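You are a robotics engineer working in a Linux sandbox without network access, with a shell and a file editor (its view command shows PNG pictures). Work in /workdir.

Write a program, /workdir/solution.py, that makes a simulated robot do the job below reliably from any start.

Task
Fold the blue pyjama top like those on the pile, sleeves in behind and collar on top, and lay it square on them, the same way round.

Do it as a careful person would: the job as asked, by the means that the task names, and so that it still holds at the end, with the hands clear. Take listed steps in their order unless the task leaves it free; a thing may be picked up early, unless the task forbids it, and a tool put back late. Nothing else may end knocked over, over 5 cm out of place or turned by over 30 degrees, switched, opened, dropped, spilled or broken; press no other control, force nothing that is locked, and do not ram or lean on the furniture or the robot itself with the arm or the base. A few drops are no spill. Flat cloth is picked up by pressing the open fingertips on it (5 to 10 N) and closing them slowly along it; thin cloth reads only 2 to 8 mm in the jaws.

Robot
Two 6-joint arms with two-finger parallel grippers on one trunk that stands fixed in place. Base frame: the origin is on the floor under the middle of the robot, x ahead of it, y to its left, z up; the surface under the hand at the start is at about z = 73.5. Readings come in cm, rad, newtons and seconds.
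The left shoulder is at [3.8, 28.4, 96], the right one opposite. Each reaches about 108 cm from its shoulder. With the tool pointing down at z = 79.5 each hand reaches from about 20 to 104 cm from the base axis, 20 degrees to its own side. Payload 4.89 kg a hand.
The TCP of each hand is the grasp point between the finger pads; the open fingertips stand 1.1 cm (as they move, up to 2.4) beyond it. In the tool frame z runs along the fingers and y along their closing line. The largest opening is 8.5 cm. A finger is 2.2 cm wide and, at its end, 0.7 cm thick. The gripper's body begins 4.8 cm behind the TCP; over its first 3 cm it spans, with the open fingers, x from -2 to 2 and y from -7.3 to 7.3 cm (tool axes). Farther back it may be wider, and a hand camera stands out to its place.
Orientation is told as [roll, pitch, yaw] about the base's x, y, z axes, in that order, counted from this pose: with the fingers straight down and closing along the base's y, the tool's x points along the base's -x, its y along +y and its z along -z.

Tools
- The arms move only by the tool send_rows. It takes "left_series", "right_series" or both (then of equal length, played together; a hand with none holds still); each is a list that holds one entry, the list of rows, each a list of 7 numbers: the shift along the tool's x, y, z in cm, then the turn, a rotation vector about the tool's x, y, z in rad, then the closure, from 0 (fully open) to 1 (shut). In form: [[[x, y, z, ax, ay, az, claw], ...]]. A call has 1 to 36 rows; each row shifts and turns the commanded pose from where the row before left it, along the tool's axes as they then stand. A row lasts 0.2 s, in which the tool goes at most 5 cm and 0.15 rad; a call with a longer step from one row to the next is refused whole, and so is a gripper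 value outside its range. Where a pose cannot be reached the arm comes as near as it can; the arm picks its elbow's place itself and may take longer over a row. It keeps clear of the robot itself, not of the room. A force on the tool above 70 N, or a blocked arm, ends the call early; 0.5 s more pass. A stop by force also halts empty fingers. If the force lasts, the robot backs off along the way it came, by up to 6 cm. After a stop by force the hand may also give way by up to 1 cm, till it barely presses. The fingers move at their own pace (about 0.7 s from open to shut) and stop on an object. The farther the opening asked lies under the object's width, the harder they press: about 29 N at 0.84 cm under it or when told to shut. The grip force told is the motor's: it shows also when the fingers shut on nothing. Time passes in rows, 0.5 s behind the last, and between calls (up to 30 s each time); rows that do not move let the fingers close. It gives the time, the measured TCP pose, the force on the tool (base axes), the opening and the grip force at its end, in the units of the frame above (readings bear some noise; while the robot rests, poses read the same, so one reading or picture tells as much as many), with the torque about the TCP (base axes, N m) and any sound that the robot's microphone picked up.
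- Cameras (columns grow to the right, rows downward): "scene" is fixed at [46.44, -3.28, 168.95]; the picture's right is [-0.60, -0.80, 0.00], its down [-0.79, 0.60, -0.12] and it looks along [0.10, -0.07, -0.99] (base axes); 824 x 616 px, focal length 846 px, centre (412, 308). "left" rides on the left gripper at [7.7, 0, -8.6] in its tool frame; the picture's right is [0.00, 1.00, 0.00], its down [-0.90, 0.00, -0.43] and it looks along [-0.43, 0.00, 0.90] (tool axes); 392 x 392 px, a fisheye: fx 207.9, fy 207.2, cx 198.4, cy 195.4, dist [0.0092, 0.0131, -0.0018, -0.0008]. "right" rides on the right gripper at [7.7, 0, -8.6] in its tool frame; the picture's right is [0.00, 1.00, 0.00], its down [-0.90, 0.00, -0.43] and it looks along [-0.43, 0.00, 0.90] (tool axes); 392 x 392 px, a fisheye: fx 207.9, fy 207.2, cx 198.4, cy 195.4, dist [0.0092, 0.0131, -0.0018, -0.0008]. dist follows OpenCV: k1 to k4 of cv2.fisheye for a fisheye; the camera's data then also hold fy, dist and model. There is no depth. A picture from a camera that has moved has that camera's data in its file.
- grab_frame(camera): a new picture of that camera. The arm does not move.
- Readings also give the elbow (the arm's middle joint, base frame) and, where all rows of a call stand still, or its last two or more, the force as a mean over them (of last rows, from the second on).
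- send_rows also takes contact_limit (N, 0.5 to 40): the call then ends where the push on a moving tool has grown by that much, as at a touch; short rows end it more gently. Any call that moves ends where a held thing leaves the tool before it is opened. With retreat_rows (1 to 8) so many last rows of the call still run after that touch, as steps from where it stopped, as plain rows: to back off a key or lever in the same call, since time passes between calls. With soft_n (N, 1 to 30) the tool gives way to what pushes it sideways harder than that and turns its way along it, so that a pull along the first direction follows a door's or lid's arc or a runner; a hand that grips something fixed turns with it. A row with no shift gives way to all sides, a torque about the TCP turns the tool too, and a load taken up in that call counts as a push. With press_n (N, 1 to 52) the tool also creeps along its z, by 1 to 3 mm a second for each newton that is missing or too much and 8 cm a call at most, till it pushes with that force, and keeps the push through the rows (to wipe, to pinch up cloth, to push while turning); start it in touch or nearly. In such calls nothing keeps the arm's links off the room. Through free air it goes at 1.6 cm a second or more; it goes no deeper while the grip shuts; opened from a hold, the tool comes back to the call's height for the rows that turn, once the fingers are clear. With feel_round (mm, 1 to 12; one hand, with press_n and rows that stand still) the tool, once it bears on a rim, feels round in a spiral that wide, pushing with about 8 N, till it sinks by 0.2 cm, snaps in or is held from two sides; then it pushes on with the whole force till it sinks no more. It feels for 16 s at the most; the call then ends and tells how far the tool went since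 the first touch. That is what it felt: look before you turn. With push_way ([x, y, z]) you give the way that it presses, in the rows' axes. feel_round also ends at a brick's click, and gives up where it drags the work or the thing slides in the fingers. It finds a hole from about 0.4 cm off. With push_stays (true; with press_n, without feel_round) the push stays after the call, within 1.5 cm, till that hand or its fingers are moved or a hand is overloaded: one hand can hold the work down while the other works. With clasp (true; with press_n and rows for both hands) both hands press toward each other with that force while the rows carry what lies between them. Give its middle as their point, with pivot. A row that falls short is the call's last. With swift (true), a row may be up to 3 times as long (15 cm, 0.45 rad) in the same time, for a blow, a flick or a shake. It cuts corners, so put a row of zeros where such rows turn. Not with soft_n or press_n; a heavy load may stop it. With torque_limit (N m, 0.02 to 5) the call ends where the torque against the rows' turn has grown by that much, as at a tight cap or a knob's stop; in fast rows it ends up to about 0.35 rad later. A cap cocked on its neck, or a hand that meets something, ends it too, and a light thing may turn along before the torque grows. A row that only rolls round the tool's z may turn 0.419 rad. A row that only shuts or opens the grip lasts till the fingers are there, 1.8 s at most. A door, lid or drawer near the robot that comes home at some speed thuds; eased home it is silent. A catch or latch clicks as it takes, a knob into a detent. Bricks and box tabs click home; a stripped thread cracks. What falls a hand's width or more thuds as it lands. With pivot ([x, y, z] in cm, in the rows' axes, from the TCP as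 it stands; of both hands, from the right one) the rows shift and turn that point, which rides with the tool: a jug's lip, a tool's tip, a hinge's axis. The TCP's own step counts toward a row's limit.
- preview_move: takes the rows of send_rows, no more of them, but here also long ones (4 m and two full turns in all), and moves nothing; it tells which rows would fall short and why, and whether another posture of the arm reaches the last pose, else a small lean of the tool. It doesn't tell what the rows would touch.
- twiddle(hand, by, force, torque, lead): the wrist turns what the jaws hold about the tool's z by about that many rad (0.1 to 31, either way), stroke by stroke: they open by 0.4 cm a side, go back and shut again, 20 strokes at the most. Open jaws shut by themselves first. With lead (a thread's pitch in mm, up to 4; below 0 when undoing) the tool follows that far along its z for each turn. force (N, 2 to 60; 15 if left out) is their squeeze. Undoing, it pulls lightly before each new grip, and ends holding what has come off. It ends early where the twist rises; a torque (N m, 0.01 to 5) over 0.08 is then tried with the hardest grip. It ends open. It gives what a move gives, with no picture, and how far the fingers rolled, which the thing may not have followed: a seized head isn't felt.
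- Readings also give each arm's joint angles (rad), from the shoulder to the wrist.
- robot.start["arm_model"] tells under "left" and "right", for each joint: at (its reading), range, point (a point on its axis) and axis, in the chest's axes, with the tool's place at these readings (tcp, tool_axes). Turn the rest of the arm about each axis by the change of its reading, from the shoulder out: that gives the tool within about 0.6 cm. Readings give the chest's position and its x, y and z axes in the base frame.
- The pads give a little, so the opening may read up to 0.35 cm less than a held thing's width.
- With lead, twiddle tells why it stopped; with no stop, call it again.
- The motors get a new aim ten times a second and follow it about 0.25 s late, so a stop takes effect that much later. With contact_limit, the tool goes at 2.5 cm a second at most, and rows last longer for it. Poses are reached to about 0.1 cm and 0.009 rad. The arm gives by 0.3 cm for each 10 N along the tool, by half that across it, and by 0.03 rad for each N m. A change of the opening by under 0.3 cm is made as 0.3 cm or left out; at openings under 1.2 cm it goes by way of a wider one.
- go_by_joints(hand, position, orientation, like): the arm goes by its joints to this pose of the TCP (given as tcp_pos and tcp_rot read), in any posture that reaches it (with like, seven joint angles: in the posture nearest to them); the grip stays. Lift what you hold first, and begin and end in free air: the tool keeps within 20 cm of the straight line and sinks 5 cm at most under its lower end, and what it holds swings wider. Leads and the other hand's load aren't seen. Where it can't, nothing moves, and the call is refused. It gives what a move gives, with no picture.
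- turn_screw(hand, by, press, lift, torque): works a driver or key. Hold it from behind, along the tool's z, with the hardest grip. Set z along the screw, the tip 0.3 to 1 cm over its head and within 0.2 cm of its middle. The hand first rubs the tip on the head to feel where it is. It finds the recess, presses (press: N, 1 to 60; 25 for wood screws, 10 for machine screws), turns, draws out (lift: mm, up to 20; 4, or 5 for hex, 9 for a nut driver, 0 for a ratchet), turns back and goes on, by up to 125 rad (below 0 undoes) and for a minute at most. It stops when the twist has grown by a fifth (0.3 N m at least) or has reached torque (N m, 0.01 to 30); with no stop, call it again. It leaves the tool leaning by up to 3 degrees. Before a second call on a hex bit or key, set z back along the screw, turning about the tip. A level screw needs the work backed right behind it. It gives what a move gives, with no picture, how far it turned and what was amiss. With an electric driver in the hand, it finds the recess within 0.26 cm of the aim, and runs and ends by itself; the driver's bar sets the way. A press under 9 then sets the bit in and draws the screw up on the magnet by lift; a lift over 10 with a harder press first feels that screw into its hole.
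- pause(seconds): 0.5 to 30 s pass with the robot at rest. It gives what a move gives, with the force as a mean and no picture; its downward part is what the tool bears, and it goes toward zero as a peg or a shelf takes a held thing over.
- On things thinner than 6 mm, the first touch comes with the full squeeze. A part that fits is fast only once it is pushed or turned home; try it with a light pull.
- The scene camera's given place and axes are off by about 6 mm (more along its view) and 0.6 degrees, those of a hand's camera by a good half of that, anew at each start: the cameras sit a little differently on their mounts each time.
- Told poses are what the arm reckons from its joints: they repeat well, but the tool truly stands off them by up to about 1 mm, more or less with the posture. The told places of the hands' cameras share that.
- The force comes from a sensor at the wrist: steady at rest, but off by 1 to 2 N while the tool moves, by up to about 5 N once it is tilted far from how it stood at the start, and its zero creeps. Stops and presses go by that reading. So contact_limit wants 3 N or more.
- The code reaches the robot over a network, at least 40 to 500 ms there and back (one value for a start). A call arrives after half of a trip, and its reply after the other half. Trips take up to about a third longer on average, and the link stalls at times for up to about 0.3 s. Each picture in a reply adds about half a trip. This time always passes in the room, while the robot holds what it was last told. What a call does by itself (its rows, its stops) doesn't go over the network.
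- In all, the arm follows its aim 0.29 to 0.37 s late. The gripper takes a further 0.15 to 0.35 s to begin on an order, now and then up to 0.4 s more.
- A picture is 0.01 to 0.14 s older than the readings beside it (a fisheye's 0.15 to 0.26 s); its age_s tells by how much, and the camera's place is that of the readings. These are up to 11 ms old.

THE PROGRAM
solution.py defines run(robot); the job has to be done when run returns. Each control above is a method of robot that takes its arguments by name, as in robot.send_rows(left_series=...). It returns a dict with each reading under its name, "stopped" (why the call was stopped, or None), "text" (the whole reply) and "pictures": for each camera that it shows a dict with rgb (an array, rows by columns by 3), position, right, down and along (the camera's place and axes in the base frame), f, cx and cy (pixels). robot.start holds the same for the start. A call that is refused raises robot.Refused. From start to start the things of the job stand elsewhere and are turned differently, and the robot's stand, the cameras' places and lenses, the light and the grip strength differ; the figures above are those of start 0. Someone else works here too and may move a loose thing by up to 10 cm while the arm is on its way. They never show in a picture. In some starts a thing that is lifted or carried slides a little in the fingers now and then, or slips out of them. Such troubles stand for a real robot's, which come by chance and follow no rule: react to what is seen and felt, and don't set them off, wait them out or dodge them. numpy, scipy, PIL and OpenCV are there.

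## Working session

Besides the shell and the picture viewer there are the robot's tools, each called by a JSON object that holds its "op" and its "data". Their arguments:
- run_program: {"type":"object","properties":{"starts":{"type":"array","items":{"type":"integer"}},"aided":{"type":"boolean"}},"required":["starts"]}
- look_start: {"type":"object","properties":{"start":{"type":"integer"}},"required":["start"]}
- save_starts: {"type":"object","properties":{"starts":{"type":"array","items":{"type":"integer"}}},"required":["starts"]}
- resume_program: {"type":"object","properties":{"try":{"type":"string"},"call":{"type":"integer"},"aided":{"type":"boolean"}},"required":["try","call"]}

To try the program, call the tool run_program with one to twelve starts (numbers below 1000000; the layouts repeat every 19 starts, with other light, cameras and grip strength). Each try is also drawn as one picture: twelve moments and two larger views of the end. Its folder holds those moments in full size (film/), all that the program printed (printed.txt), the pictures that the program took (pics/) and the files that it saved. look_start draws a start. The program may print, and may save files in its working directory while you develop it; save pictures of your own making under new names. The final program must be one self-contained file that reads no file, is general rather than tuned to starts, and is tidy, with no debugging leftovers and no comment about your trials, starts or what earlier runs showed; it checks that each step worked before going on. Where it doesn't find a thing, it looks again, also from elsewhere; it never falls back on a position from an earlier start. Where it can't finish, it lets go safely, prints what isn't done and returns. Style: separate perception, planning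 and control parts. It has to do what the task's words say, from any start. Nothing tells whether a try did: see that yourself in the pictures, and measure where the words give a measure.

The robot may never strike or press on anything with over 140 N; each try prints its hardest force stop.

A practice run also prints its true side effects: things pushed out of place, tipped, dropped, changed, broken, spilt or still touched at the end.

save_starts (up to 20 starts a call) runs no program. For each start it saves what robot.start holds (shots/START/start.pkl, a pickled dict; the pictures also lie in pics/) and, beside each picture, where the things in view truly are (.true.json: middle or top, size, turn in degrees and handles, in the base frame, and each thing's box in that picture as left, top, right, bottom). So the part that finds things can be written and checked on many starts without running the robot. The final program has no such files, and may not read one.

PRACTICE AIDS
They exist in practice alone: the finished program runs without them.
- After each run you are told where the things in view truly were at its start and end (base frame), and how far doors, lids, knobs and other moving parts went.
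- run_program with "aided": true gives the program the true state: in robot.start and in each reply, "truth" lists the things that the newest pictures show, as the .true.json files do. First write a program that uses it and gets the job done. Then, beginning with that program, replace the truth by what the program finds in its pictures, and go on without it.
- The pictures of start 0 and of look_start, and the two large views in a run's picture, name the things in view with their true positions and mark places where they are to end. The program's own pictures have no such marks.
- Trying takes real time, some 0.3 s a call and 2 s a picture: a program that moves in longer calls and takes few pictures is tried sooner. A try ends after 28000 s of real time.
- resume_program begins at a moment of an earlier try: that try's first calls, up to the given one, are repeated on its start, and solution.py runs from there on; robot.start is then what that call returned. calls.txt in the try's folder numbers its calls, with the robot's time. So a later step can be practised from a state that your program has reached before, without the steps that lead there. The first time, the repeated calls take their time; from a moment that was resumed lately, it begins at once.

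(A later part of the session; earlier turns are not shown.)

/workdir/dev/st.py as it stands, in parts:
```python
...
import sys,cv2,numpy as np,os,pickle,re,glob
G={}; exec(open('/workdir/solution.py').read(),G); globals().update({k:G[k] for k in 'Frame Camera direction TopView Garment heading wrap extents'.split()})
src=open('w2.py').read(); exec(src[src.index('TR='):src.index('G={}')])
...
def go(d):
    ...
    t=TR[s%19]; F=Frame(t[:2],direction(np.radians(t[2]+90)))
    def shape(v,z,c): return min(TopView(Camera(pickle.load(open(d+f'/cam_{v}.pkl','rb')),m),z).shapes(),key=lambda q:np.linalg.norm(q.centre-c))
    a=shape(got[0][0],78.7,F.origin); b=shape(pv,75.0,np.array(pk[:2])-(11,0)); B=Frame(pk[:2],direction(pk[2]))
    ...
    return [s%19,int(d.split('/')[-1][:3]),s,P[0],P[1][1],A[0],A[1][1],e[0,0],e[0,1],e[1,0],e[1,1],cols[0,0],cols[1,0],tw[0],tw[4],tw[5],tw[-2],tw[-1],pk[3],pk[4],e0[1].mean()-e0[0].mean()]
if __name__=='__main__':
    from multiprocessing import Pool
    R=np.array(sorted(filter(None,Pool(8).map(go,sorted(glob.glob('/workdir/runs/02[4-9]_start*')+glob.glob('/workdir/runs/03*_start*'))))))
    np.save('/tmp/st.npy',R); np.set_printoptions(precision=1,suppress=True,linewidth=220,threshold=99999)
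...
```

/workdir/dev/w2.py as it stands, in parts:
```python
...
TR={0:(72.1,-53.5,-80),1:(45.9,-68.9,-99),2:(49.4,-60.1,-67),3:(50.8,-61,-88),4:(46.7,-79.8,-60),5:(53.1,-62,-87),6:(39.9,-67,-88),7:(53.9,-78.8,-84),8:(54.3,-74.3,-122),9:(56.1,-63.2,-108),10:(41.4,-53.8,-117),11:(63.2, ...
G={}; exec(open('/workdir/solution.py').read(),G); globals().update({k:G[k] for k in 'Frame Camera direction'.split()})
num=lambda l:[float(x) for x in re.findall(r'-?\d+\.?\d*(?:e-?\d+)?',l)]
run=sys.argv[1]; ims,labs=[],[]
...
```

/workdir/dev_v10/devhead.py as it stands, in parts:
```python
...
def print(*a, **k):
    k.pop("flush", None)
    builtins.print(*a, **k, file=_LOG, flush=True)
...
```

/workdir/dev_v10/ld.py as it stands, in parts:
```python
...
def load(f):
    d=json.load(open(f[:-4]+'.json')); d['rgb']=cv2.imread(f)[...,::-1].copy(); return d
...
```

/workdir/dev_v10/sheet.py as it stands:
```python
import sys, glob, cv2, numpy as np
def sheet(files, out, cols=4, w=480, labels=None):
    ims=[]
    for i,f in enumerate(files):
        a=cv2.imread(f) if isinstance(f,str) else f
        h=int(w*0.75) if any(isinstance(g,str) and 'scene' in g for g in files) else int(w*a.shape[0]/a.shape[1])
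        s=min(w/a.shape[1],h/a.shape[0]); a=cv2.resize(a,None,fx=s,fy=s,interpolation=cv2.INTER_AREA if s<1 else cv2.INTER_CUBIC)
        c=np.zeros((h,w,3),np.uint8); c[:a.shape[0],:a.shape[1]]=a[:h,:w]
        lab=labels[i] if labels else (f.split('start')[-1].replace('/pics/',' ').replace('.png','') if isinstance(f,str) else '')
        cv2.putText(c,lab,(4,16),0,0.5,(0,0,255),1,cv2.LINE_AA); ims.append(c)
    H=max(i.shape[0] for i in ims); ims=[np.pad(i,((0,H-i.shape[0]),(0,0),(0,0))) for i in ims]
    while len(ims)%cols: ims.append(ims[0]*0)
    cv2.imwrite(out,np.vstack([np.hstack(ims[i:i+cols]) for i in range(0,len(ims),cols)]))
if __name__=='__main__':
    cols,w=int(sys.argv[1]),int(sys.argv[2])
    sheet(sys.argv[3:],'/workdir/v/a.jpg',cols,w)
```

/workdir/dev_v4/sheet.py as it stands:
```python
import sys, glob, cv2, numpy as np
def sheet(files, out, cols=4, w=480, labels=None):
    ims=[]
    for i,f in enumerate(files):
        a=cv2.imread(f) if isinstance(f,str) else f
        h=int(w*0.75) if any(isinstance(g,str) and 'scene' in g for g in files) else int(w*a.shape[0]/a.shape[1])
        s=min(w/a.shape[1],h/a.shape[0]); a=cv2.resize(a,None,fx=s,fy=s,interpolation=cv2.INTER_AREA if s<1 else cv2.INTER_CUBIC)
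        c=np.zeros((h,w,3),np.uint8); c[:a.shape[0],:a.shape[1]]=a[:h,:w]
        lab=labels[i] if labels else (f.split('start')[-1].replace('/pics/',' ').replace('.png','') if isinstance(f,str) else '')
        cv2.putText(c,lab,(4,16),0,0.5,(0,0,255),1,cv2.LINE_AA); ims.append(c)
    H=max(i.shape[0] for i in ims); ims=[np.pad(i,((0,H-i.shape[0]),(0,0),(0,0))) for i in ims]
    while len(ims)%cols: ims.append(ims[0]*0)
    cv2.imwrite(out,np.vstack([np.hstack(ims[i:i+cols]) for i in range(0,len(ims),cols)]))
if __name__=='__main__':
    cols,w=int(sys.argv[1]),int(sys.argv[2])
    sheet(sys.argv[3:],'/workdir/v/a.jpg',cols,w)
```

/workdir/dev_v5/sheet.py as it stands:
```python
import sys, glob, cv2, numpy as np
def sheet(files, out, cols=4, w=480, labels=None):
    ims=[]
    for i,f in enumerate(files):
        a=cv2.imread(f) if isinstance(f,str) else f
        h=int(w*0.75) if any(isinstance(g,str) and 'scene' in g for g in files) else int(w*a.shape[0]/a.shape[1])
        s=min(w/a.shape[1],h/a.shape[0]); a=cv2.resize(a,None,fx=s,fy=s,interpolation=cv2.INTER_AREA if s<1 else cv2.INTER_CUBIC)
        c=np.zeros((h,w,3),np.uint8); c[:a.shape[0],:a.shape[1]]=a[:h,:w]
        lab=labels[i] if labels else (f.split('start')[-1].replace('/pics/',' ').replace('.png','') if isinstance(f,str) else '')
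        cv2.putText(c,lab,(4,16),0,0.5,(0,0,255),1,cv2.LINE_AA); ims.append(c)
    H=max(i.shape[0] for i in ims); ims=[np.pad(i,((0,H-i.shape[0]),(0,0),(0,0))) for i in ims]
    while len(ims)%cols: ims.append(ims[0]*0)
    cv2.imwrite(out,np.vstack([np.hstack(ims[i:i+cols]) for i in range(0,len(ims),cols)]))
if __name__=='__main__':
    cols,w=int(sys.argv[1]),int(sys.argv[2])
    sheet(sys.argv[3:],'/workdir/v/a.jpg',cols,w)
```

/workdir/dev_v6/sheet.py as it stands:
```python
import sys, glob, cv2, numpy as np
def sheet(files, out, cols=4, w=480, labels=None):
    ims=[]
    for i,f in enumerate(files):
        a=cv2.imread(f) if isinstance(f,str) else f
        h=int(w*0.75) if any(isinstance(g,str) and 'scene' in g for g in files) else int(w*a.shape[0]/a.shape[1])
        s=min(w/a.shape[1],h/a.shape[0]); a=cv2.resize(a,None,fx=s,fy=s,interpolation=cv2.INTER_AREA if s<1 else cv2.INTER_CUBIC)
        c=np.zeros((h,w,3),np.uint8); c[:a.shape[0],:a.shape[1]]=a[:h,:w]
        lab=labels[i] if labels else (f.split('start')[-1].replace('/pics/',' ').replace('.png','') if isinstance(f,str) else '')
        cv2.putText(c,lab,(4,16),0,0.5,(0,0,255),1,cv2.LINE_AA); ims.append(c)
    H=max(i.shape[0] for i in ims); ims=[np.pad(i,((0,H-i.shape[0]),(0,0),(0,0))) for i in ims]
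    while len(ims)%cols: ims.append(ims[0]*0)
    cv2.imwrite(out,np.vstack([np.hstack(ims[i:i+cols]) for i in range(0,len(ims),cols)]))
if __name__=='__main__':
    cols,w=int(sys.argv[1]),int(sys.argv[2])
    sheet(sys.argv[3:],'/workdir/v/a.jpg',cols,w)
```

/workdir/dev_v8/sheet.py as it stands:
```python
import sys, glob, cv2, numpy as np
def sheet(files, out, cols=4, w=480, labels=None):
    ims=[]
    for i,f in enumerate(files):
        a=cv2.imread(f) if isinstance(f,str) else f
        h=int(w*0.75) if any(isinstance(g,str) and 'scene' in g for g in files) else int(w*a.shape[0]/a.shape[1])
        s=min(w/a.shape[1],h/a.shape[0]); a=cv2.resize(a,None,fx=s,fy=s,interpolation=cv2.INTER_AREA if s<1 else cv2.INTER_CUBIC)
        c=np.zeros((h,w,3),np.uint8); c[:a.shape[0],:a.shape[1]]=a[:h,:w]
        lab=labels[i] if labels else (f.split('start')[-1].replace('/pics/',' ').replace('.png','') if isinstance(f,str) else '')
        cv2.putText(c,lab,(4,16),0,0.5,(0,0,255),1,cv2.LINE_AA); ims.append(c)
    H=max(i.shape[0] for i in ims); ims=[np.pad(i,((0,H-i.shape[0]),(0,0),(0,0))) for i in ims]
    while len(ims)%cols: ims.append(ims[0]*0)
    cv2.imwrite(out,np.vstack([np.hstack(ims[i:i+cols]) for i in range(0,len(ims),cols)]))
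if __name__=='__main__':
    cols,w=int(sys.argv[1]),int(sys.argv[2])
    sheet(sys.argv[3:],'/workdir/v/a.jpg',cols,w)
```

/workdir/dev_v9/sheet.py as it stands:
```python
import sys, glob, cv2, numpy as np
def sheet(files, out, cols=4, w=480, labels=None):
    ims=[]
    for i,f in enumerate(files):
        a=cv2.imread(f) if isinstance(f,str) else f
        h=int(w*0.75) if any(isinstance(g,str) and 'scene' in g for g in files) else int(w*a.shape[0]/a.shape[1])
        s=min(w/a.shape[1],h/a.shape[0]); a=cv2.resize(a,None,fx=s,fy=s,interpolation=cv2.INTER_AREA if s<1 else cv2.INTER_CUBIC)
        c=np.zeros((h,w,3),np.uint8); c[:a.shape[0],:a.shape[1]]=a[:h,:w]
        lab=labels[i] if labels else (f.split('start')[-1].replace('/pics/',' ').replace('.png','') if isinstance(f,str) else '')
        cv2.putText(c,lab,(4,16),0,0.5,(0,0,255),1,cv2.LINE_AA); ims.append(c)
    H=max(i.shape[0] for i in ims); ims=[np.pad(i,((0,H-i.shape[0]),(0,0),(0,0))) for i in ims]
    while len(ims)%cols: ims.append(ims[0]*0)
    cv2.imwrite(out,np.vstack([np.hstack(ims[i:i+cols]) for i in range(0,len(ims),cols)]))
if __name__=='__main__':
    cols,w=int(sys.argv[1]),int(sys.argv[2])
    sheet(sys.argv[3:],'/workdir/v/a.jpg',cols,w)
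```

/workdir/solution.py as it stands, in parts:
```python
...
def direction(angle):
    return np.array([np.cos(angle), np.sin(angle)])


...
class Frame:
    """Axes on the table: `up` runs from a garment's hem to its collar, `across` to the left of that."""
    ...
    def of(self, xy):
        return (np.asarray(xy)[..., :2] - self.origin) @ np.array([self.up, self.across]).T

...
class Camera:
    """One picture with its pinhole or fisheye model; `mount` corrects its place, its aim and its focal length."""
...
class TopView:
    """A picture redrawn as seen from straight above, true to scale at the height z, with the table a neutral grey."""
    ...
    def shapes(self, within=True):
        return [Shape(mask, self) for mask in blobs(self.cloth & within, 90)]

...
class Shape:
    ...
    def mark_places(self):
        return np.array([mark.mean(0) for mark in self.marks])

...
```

View /workdir/runs/030_start207/film.png

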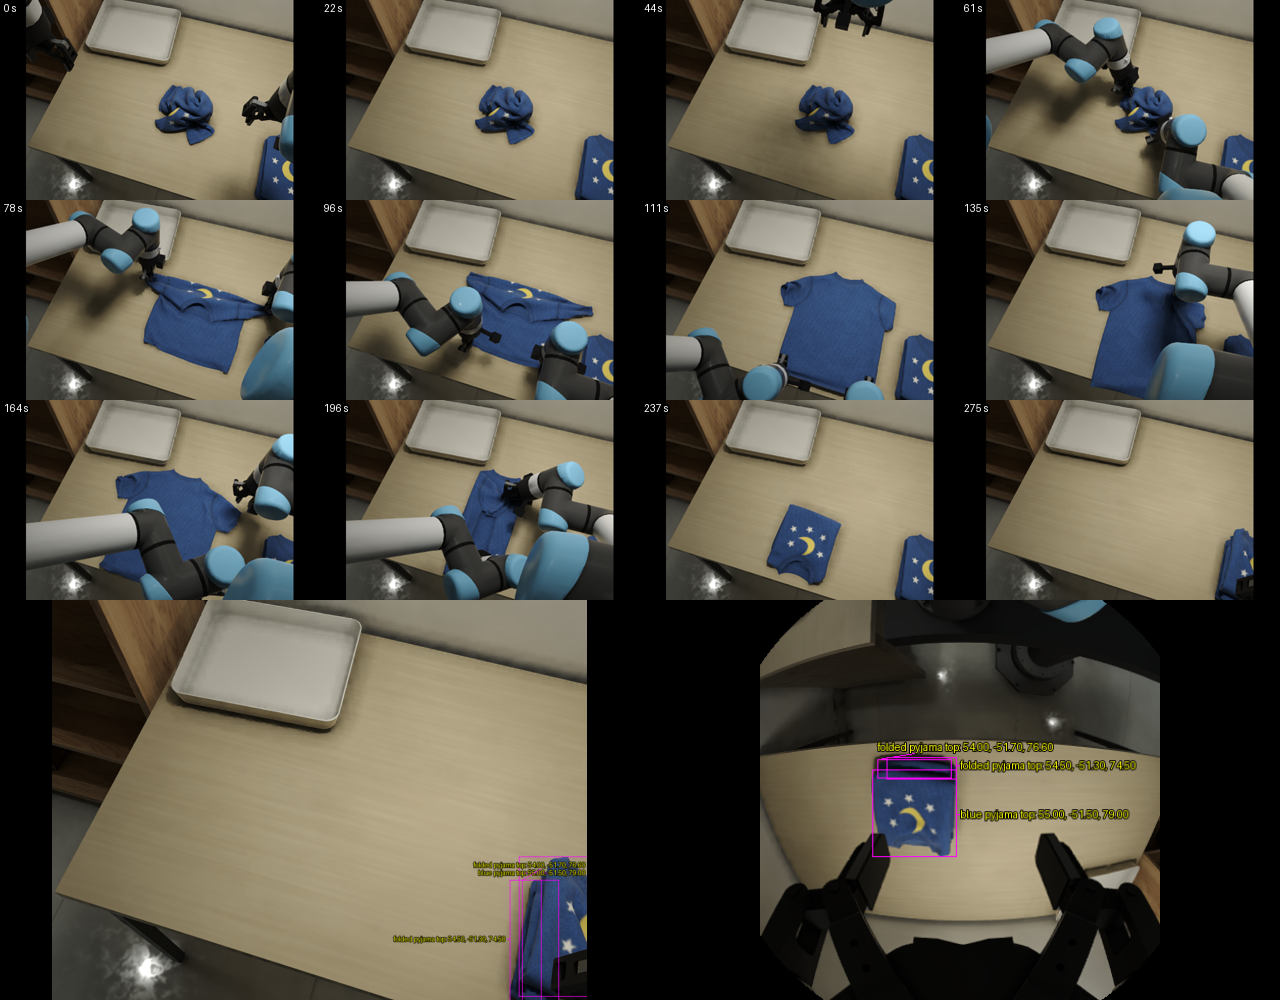

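```bash
cd /workdir/dev; python3 - <<'E'
import cv2,numpy as np,glob,pickle
from sheet import sheet
ims,labs=[],[]
for s in (198,200,201,204,207,209):
    d=f'/workdir/runs/030_start{s}/'
    fs=sorted(glob.glob(d+'cam_*.pkl'),key=lambda f:int(f.split('_')[-1][:-4]))
    for f in fs[-2:]:
        c=pickle.load(open(f,'rb')); im=np.ascontiguousarray(c['rgb'][...,::-1])
        m=(im[...,0].astype(int)-im[...,2]>25).astype(np.uint8)
        n,lab,st,ce=cv2.connectedComponentsWithStats(m); k=1+np.argmax(st[1:,4]); x,y=ce[k].astype(int)
        r=75; x=np.clip(x,r,im.shape[1]-r); y=np.clip(y,r,im.shape[0]-r)
        q=cv2.resize(im[y-r:y+r,x-r:x+r],(470,470),interpolation=cv2.INTER_CUBIC)
        q=np.clip(q.astype(float)*170/np.median(im[lab==k][:,0]),0,255).astype(np.uint8)
        ims.append(q); labs.append(f'{s}/{f.split("_")[-1][:-4]}')
sheet(ims,'/workdir/v/a.jpg',4,470,labs)
E
tail -8 ../runs/030_start207/log.txt; tail -8 ../runs/030_start201/log.txt;  tail -8 ../runs/030_start198/log.txt; tail -8 ../runs/030_start200/log.txt
```

```text
  mv t=202.2 w=35 n=36  | r [ 63.47 -47.17  90.86  -0.87  -0.48  -0.36] g0.4 F[0.0, 0.0, 0.0] 
  mv t=204.5 w=35 n=8  | r [ 44.93 -58.4   81.65  -0.96  -0.51  -0.32] g0.4 F[0.0, 0.0, 0.0] 
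  mv t=205.6 w=35 n=2  | r [ 44.25 -58.82  81.65  -0.96  -0.51  -0.32] g2.4 F[0.0, 0.0, 0.0] 
  mv t=206.9 w=35 n=3  | r [ 41.72 -60.38  84.54  -0.96  -0.51  -0.32] g2.4 F[0.0, 0.0, 0.0] 
  mv t=210.2 w=35 n=13  | l [ 38.   40.  113.5   0.    0.    0. ] g8.5 F[0.0, 0.0, 0.0] | r [ 59.21 -51.13 107.5    0.    -0.    -0.  ] g8.5 F[0.0, 0.0, 0.0] 
VIEW 8 area 418 [ 54.86 -51.71] []
STACK union [-11.59 -10.51] [11.7   9.31] ('miss 2.8', array([ 0.43, -1.62]), 'turn -5.9') over 1.3
  mv t=212.5 w=35 n=8  | l [ 38.   40.  113.5   0.    0.    0. ] g8.5 F[0.0, 0.0, 0.0] | r [ 38.  -40.  113.5   0.   -0.   -0. ] g8.5 F[0.0, 0.0, 0.0] 
  mv t=206.0 w=70 n=36  | r [ 73.81 -62.82  90.84  -0.76  -0.43  -0.41] g0.4 F[0.0, 0.0, 0.0] 
  mv t=208.5 w=70 n=9  | r [ 53.08 -77.12  81.63  -0.9   -0.49  -0.35] g0.4 F[0.0, 0.0, 0.0] 
  mv t=209.6 w=70 n=2  | r [ 52.43 -77.58  81.63  -0.9   -0.49  -0.35] g2.4 F[0.0, 0.0, 0.0] 
  mv t=210.9 w=70 n=3  | r [ 49.99 -79.29  84.52  -0.9   -0.49  -0.35] g2.4 F[0.0, 0.0, 0.0] 
  mv t=214.2 w=70 n=13  | l [ 38.   40.  113.5   0.    0.   -0. ] g8.5 F[0.0, 0.0, 0.0] | r [ 67.16 -69.01 107.5    0.     0.     0.  ] g8.5 F[0.0, 0.0, 0.0] 
VIEW 8 area 440 [ 62.84 -69.19] []
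STACK union [-11.37 -10.52] [11.45 10.73] ('miss 0.9', array([ 0.1 , -0.42]), 'turn -2.5') over 1.4
  mv t=217.1 w=71 n=11  | l [ 38.   40.  113.5   0.    0.   -0. ] g8.5 F[0.0, 0.0, 0.0] | r [ 38.  -40.  113.5   0.    0.    0. ] g8.5 F[0.0, 0.0, 0.0] 
  mv t=222.2 w=76 n=36  | r [ 83.04 -72.99  89.91  -0.07  -0.2   -0.4 ] g0.4 F[0.0, 0.0, 0.0] 
  mv t=227.1 w=76 n=21  | r [ 41.45 -75.13  81.69  -1.51  -0.6   -0.  ] g0.4 F[0.0, 0.0, 0.0] 
  mv t=228.2 w=76 n=2  | r [ 40.65 -75.13  81.69  -1.51  -0.6   -0.  ] g2.4 F[0.0, 0.0, 0.0] 
  mv t=229.5 w=76 n=3  | r [ 37.68 -75.13  84.58  -1.51  -0.6   -0.  ] g2.4 F[0.0, 0.0, 0.0] 
  mv t=233.6 w=76 n=17  | l [ 38.   40.  113.5   0.    0.    0. ] g8.5 F[0.0, 0.0, 0.0] | r [ 58.32 -74.32 107.5    0.    -0.     0.  ] g8.5 F[0.0, 0.0, 0.0] 
VIEW 9 area 433 [ 53.62 -73.13] []
STACK union [-13.04  -9.84] [11.36 11.84] ('miss 1.8', array([-0.84,  0.18]), 'turn 5.6') over 2.5
  mv t=236.5 w=78 n=11  | l [ 38.   40.  113.5   0.    0.    0. ] g8.5 F[0.0, 0.0, 0.0] | r [ 38.  -40.  113.5   0.   -0.    0. ] g8.5 F[0.0, 0.0, 0.0] 
  mv t=277.5 w=81 n=2 {'press_n': 7.0} | r [ 44.65 -60.87  80.78   0.32   0.    -0.  ] g0.4 F[0.0, 0.0, 0.0] 
  mv t=278.8 w=81 n=3  | r [ 42.94 -62.11  81.58   0.16   0.    -0.  ] g0.4 F[0.0, 0.0, 0.0] 
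  mv t=279.9 w=81 n=2  | r [ 42.29 -62.58  81.58   0.16   0.    -0.  ] g2.4 F[0.0, 0.0, 0.0] 
  mv t=281.0 w=81 n=2  | r [ 41.48 -63.17  85.08   0.16   0.    -0.  ] g2.4 F[0.0, 0.0, 0.0] 
  mv t=283.5 w=81 n=9  | l [ 38.   40.  113.5   0.    0.    0. ] g8.5 F[0.0, 0.0, 0.0] | r [ 45.62 -53.83 107.5   -0.     0.    -0.  ] g8.5 F[0.0, 0.0, 0.0] 
VIEW 11 area 425 [ 40.76 -52.93] []
STACK union [-12.26  -9.61] [10.63 10.61] ('miss 1.6', array([-0.  , -1.46]), 'turn 0.6') over 1.3
  mv t=285.4 w=81 n=6  | l [ 38.   40.  113.5   0.    0.    0. ] g8.5 F[0.0, 0.0, 0.0] | r [ 38.  -40.  113.5   0.    0.   -0. ] g8.5 F[0.0, 0.0, 0.0] 
```

View /workdir/v/a.jpg

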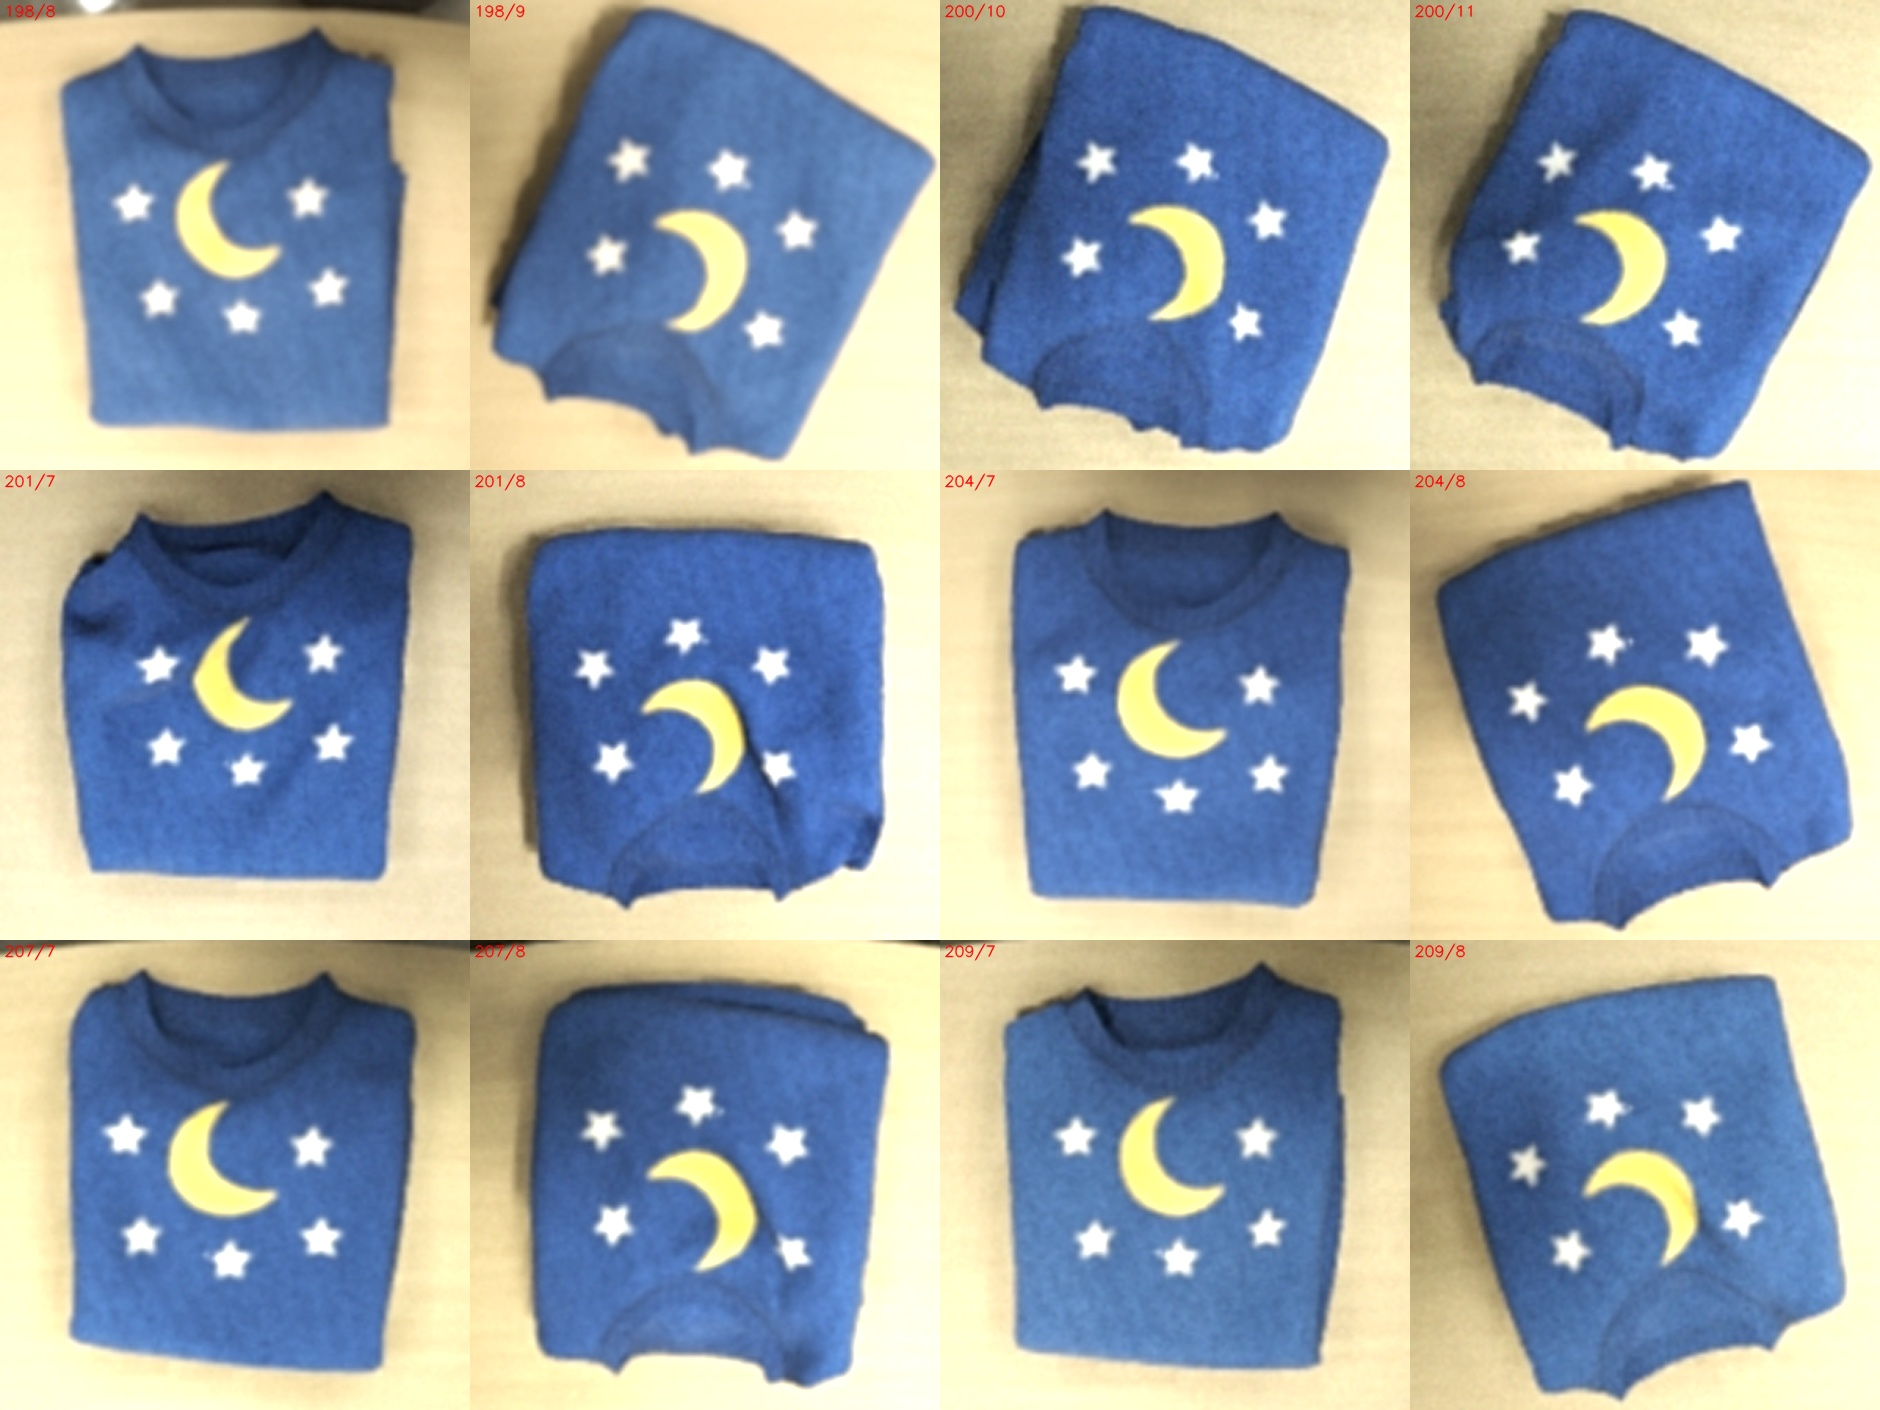

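```bash
cd /workdir/dev; cat > cr.py <<'E'
# cr.py: cloth taken up by creases, from the distances between the printed stars (packet before the tow, top after it)
import sys,cv2,numpy as np,os,pickle,re,glob
G={}; exec(open('/workdir/solution.py').read(),G); globals().update({k:G[k] for k in 'Frame Camera direction TopView Garment heading wrap extents'.split()})
src=open('w2.py').read(); exec(src[src.index('TR='):src.index('G={}')])
num=lambda l:[float(x) for x in re.findall(r'-?\d+\.?\d*(?:e-?\d+)?',l)]
def go(d):
    s=int(d.split('start')[-1]); v=0; got=[]; pk=None; n=0
    for l in open(d+'/log.txt'):
        if l.startswith('VIEW'): v=int(l.split()[1])
        if l.startswith('MOUNT'): m=np.array(num(l)[1:8])/[1,1,1,57,57,57,100]
        if l.startswith('PACKET') and not got: pk=num(l); pv=v
        if l.startswith('INJECT'): n+=1
        if l.startswith('STACK'): got.append((v,l))
    if not got or n or 'miss' not in got[0][1]: return None
    t=TR[s%19]; F=Frame(t[:2],direction(np.radians(t[2]+90)))
    def shape(v,z,c): return min(TopView(Camera(pickle.load(open(d+f'/cam_{v}.pkl','rb')),m),z).shapes(),key=lambda q:np.linalg.norm(q.centre-c))
    a=shape(got[0][0],78.7,F.origin); b=shape(pv,75.0,np.array(pk[:2])-(11,0)); B=Frame(pk[:2],direction(pk[2]))
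    def pr(q,f):
        p=f.of(q.mark_places())
        if len(p)!=6: return None
        st=p[1:]; lo=st[np.argsort(st[:,0])]; up=sorted(lo[3:],key=lambda x:x[1]); rest=sorted(lo[:3],key=lambda x:x[1])
        D=lambda u,w:np.linalg.norm(u-w)
        ref=(D(up[0],rest[1])+D(up[1],rest[1])+D(rest[0],rest[2]))/3
        return [D(up[0],up[1]),D(up[1],p[0]),D(up[1],rest[1]),D(rest[0],rest[2]),ref]
    A,P=pr(a,F),pr(b,B)
    if not A or not P: return None
    return [s%19,int(d.split('/')[-1][:3]),s]+P+A
if __name__=='__main__':
    from multiprocessing import Pool
    R=np.array(sorted(filter(None,Pool(8).map(go,sorted(glob.glob('/workdir/runs/02[4-9]_start*')+glob.glob('/workdir/runs/03*_start*'))))))
    np.save('/tmp/cr.npy',R); np.set_printoptions(precision=2,suppress=True,linewidth=220,threshold=99999)
    print(np.median(R,0)); print(R)
E
python3 cr.py
```

```text
[  8.    27.   175.    10.18   5.15   9.34  10.15   9.23  10.32   5.03   9.66  10.26   9.44]
[[  0.    25.   152.    10.1    5.19   9.63   9.94   9.28  10.21   4.96   9.83  10.14   9.45]
 [  0.    26.   171.    10.39   5.33   9.75  10.42   9.55  10.67   5.29  10.08  10.5    9.74]
 [  0.    30.   209.    10.22   5.17   9.38  10.17   9.33  10.     5.12   9.88  10.09   9.48]
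 [  1.    25.   153.     9.77   4.86   8.86   9.72   8.94  10.17   4.85   9.34   9.98   9.25]
 [  1.    26.   172.     9.88   4.98   9.26  10.15   9.21  10.09   4.93   9.52  10.28   9.4 ]
 [  1.    29.   210.    10.05   5.12   9.14   9.96   9.05  10.31   5.05   9.66  10.26   9.41]
 [  2.    25.   154.    10.14   5.03   9.27  10.11   9.2   10.52   5.09   9.68  10.33   9.46]
 [  2.    26.   173.    10.18   5.29   9.26  10.32   9.23  10.02   5.06   9.62   9.99   9.3 ]
 [  2.    29.   211.    10.06   5.23   9.43  10.09   9.26  10.47   5.     9.71  10.29   9.53]
 [  3.    25.   155.    10.24   5.11   9.15  10.32   9.31  10.2    4.8    9.42  10.32   9.39]
 [  3.    27.   174.    10.16   5.12   9.21  10.14   9.16  10.58   4.98   9.69  10.26   9.48]
 [  3.    29.   212.    10.24   5.31   9.34  10.01   9.16  10.27   4.9    9.47  10.1    9.28]
 [  4.    24.   118.    10.06   4.98   9.14  10.02   9.1   10.45   5.     9.55  10.05   9.38]
 [  4.    25.   156.     9.95   4.87   9.32  10.15   9.23  10.22   5.09   9.48  10.36   9.45]
 [  4.    27.   175.     9.99   4.71   8.86  10.18   9.08  10.42   5.06   9.67  10.4    9.53]
 [  4.    29.   213.    10.38   5.27   9.54  10.31   9.35  10.34   5.11   9.73  10.22   9.45]
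 [  4.    29.   232.     9.88   5.22   9.71   9.67   9.09  10.1    5.12   9.76  10.18   9.37]
 [  4.    29.   251.    10.06   4.91   9.22  10.25   9.24  10.44   5.04   9.59  10.39   9.51]
 [  5.    25.   157.    10.29   5.25   9.27  10.11   9.23  10.32   4.92   9.63  10.17   9.43]
 [  5.    27.   176.    10.09   5.11   9.4   10.1    9.22  10.34   4.99   9.58  10.14   9.38]
 [  5.    28.   195.     9.94   5.09   9.42  10.08   9.26  10.39   5.04   9.76  10.22   9.41]
 [  5.    29.   214.    10.36   5.13   9.47  10.33   9.31  10.3    5.06   9.74  10.28   9.45]
 [  6.    24.   120.    10.11   5.14   9.2    9.94   9.02  10.27   5.21   9.85  10.22   9.5 ]
 [  6.    27.   177.    10.3    5.23   9.34  10.24   9.28  10.32   5.1    9.74  10.15   9.48]
 [  6.    28.   196.    10.34   5.16   8.96  10.21   9.1   10.37   5.13   9.62  10.42   9.44]
 [  6.    29.   215.    10.18   5.02   9.09  10.35   9.22  10.21   4.88   9.6   10.41   9.57]
 [  7.    24.   121.    10.13   5.08   9.31  10.     9.15  10.52   5.18   9.72  10.27   9.49]
 [  7.    24.   140.    10.42   5.29   9.54  10.37   9.35  10.48   5.22   9.82  10.32   9.52]
 [  7.    25.   159.    10.42   5.32   8.87  10.02   8.98   9.81   4.79   9.19   9.79   9.05]
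 [  7.    27.   178.     9.48   4.88   8.87   9.68   8.89  10.07   4.9    9.36  10.1    9.32]
 [  7.    29.   216.    10.09   4.99   9.29  10.14   9.23  10.35   4.88   9.64  10.3    9.45]
 [  7.    29.   235.     9.83   5.16   9.2   10.04   9.11  10.03   4.9    9.41  10.16   9.25]
 [  8.    24.   122.    10.36   5.24   9.5   10.35   9.35  10.11   4.97   9.64  10.08   9.39]
 [  8.    24.   141.     9.97   5.09   9.38   9.81   9.19   9.96   4.94   9.54  10.05   9.36]
 [  8.    25.   160.    10.16   5.1    9.38  10.17   9.21  10.53   5.05   9.69  10.32   9.45]
 [  8.    27.   179.    10.21   5.13   9.18   9.85   9.09  10.08   5.     9.55  10.16   9.4 ]
 [  8.    30.   198.    10.03   5.12   9.43  10.19   9.24  10.13   4.93   9.58  10.24   9.41]
 [  9.    25.   161.    10.32   5.44   9.64  10.06   9.22  10.35   5.2   10.04  10.17   9.51]
 [  9.    27.   180.    10.32   5.37   9.49  10.27   9.32  10.37   5.03   9.65  10.42   9.47]
 [  9.    30.   199.     9.79   5.24   8.97   9.86   8.93  10.14   5.05   9.62  10.22   9.33]
 [ 10.    24.   124.     9.98   5.02   9.     9.97   8.98  10.14   5.1    9.69  10.11   9.39]
 [ 10.    26.   162.    10.35   5.2    9.35  10.45   9.38  10.49   4.98   9.51  10.56   9.52]
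 [ 10.    27.   181.    10.35   5.39   9.44  10.09   9.25  10.2    4.96   9.52  10.11   9.31]
 [ 10.    30.   200.     9.87   5.06   9.42   9.63   8.98  10.15   4.99   9.74  10.09   9.4 ]
 [ 11.    24.   125.    10.36   5.22   9.46  10.42   9.44  10.48   4.93   9.57  10.34   9.5 ]
 [ 11.    26.   163.    10.18   5.31   9.52  10.15   9.29  10.24   4.99   9.73  10.14   9.44]
 [ 11.    27.   182.    10.46   5.22   9.41  10.23   9.29  10.39   5.07   9.49  10.47   9.43]
 [ 11.    30.   201.     9.51   4.56   8.18   9.93   8.81   9.68   4.92   9.45  10.13   9.35]
 [ 12.    24.   126.    10.21   5.13   9.23  10.21   9.18  10.41   5.08   9.6   10.36   9.42]
 [ 12.    26.   164.    10.38   5.23   9.43  10.26   9.34  10.49   5.01   9.6   10.25   9.46]
 [ 12.    27.   183.     9.74   5.1    9.26  10.13   9.15  10.14   5.04   9.73  10.36   9.53]
 [ 12.    30.   202.    10.35   5.45   9.47  10.19   9.34  10.28   5.22   9.98  10.28   9.48]
 [ 13.    26.   165.    10.35   5.29   9.57  10.23   9.3   10.25   5.05   9.71  10.27   9.35]
 [ 13.    27.   184.    10.36   5.42   9.41  10.28   9.38  10.38   5.13   9.66  10.42   9.52]
 [ 13.    30.   203.    10.34   5.36   9.63  10.21   9.37  10.43   5.02   9.73  10.44   9.55]
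 [ 14.    26.   166.    10.36   5.16   9.35  10.3    9.29  10.55   5.05   9.61  10.28   9.44]
 [ 14.    27.   185.    10.4    5.15   9.12  10.28   9.19  10.49   5.03   9.67  10.3    9.47]
 [ 14.    30.   204.    10.44   5.26   9.48  10.55   9.43  10.49   5.08   9.82  10.42   9.55]
 [ 15.    24.   129.     9.9    5.15   9.28  10.03   9.1   10.4    4.96   9.68  10.23   9.46]
 [ 15.    26.   167.    10.38   5.14   9.43  10.31   9.33  10.49   4.99   9.61  10.29   9.41]
 [ 15.    29.   224.    10.23   5.03   9.07  10.31   9.27  10.09   4.62   9.52  10.23   9.42]
 [ 15.    30.   205.    10.42   5.27   9.53  10.16   9.27  10.59   4.97   9.83  10.27   9.53]
 [ 16.    24.   130.    10.12   5.22   9.64  10.31   9.36  10.31   5.11   9.78  10.14   9.43]
 [ 16.    26.   168.     9.86   4.97   9.22   9.99   9.2    9.93   4.95   9.77   9.83   9.24]
 [ 16.    30.   206.    10.37   5.12   9.4   10.16   9.28  10.58   5.05   9.71  10.12   9.39]
 [ 17.    25.   150.    10.19   5.16   9.38  10.16   9.26  10.07   4.82   9.51  10.22   9.35]
 [ 17.    26.   169.    10.16   5.13   9.48  10.31   9.37  10.42   5.03   9.85  10.29   9.47]
 [ 17.    30.   207.    10.36   5.15   9.5   10.47   9.36  10.39   5.33  10.05  10.31   9.54]
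 [ 18.    24.   132.     9.97   5.2    9.28  10.     9.05  10.44   5.16   9.78  10.46   9.63]
 [ 18.    25.   151.    10.23   5.14   9.19  10.09   9.12  10.52   5.04   9.43  10.27   9.41]
 [ 18.    26.   170.     9.77   4.72   8.36  10.12   8.91  10.37   4.87   9.2   10.4    9.44]
 [ 18.    29.   227.    10.05   4.89   8.85   9.62   8.85  10.24   5.07   9.53  10.18   9.34]
 [ 18.    30.   208.     9.39   4.74   8.94   9.83   8.88  10.32   5.1    9.79  10.31   9.5 ]]
```

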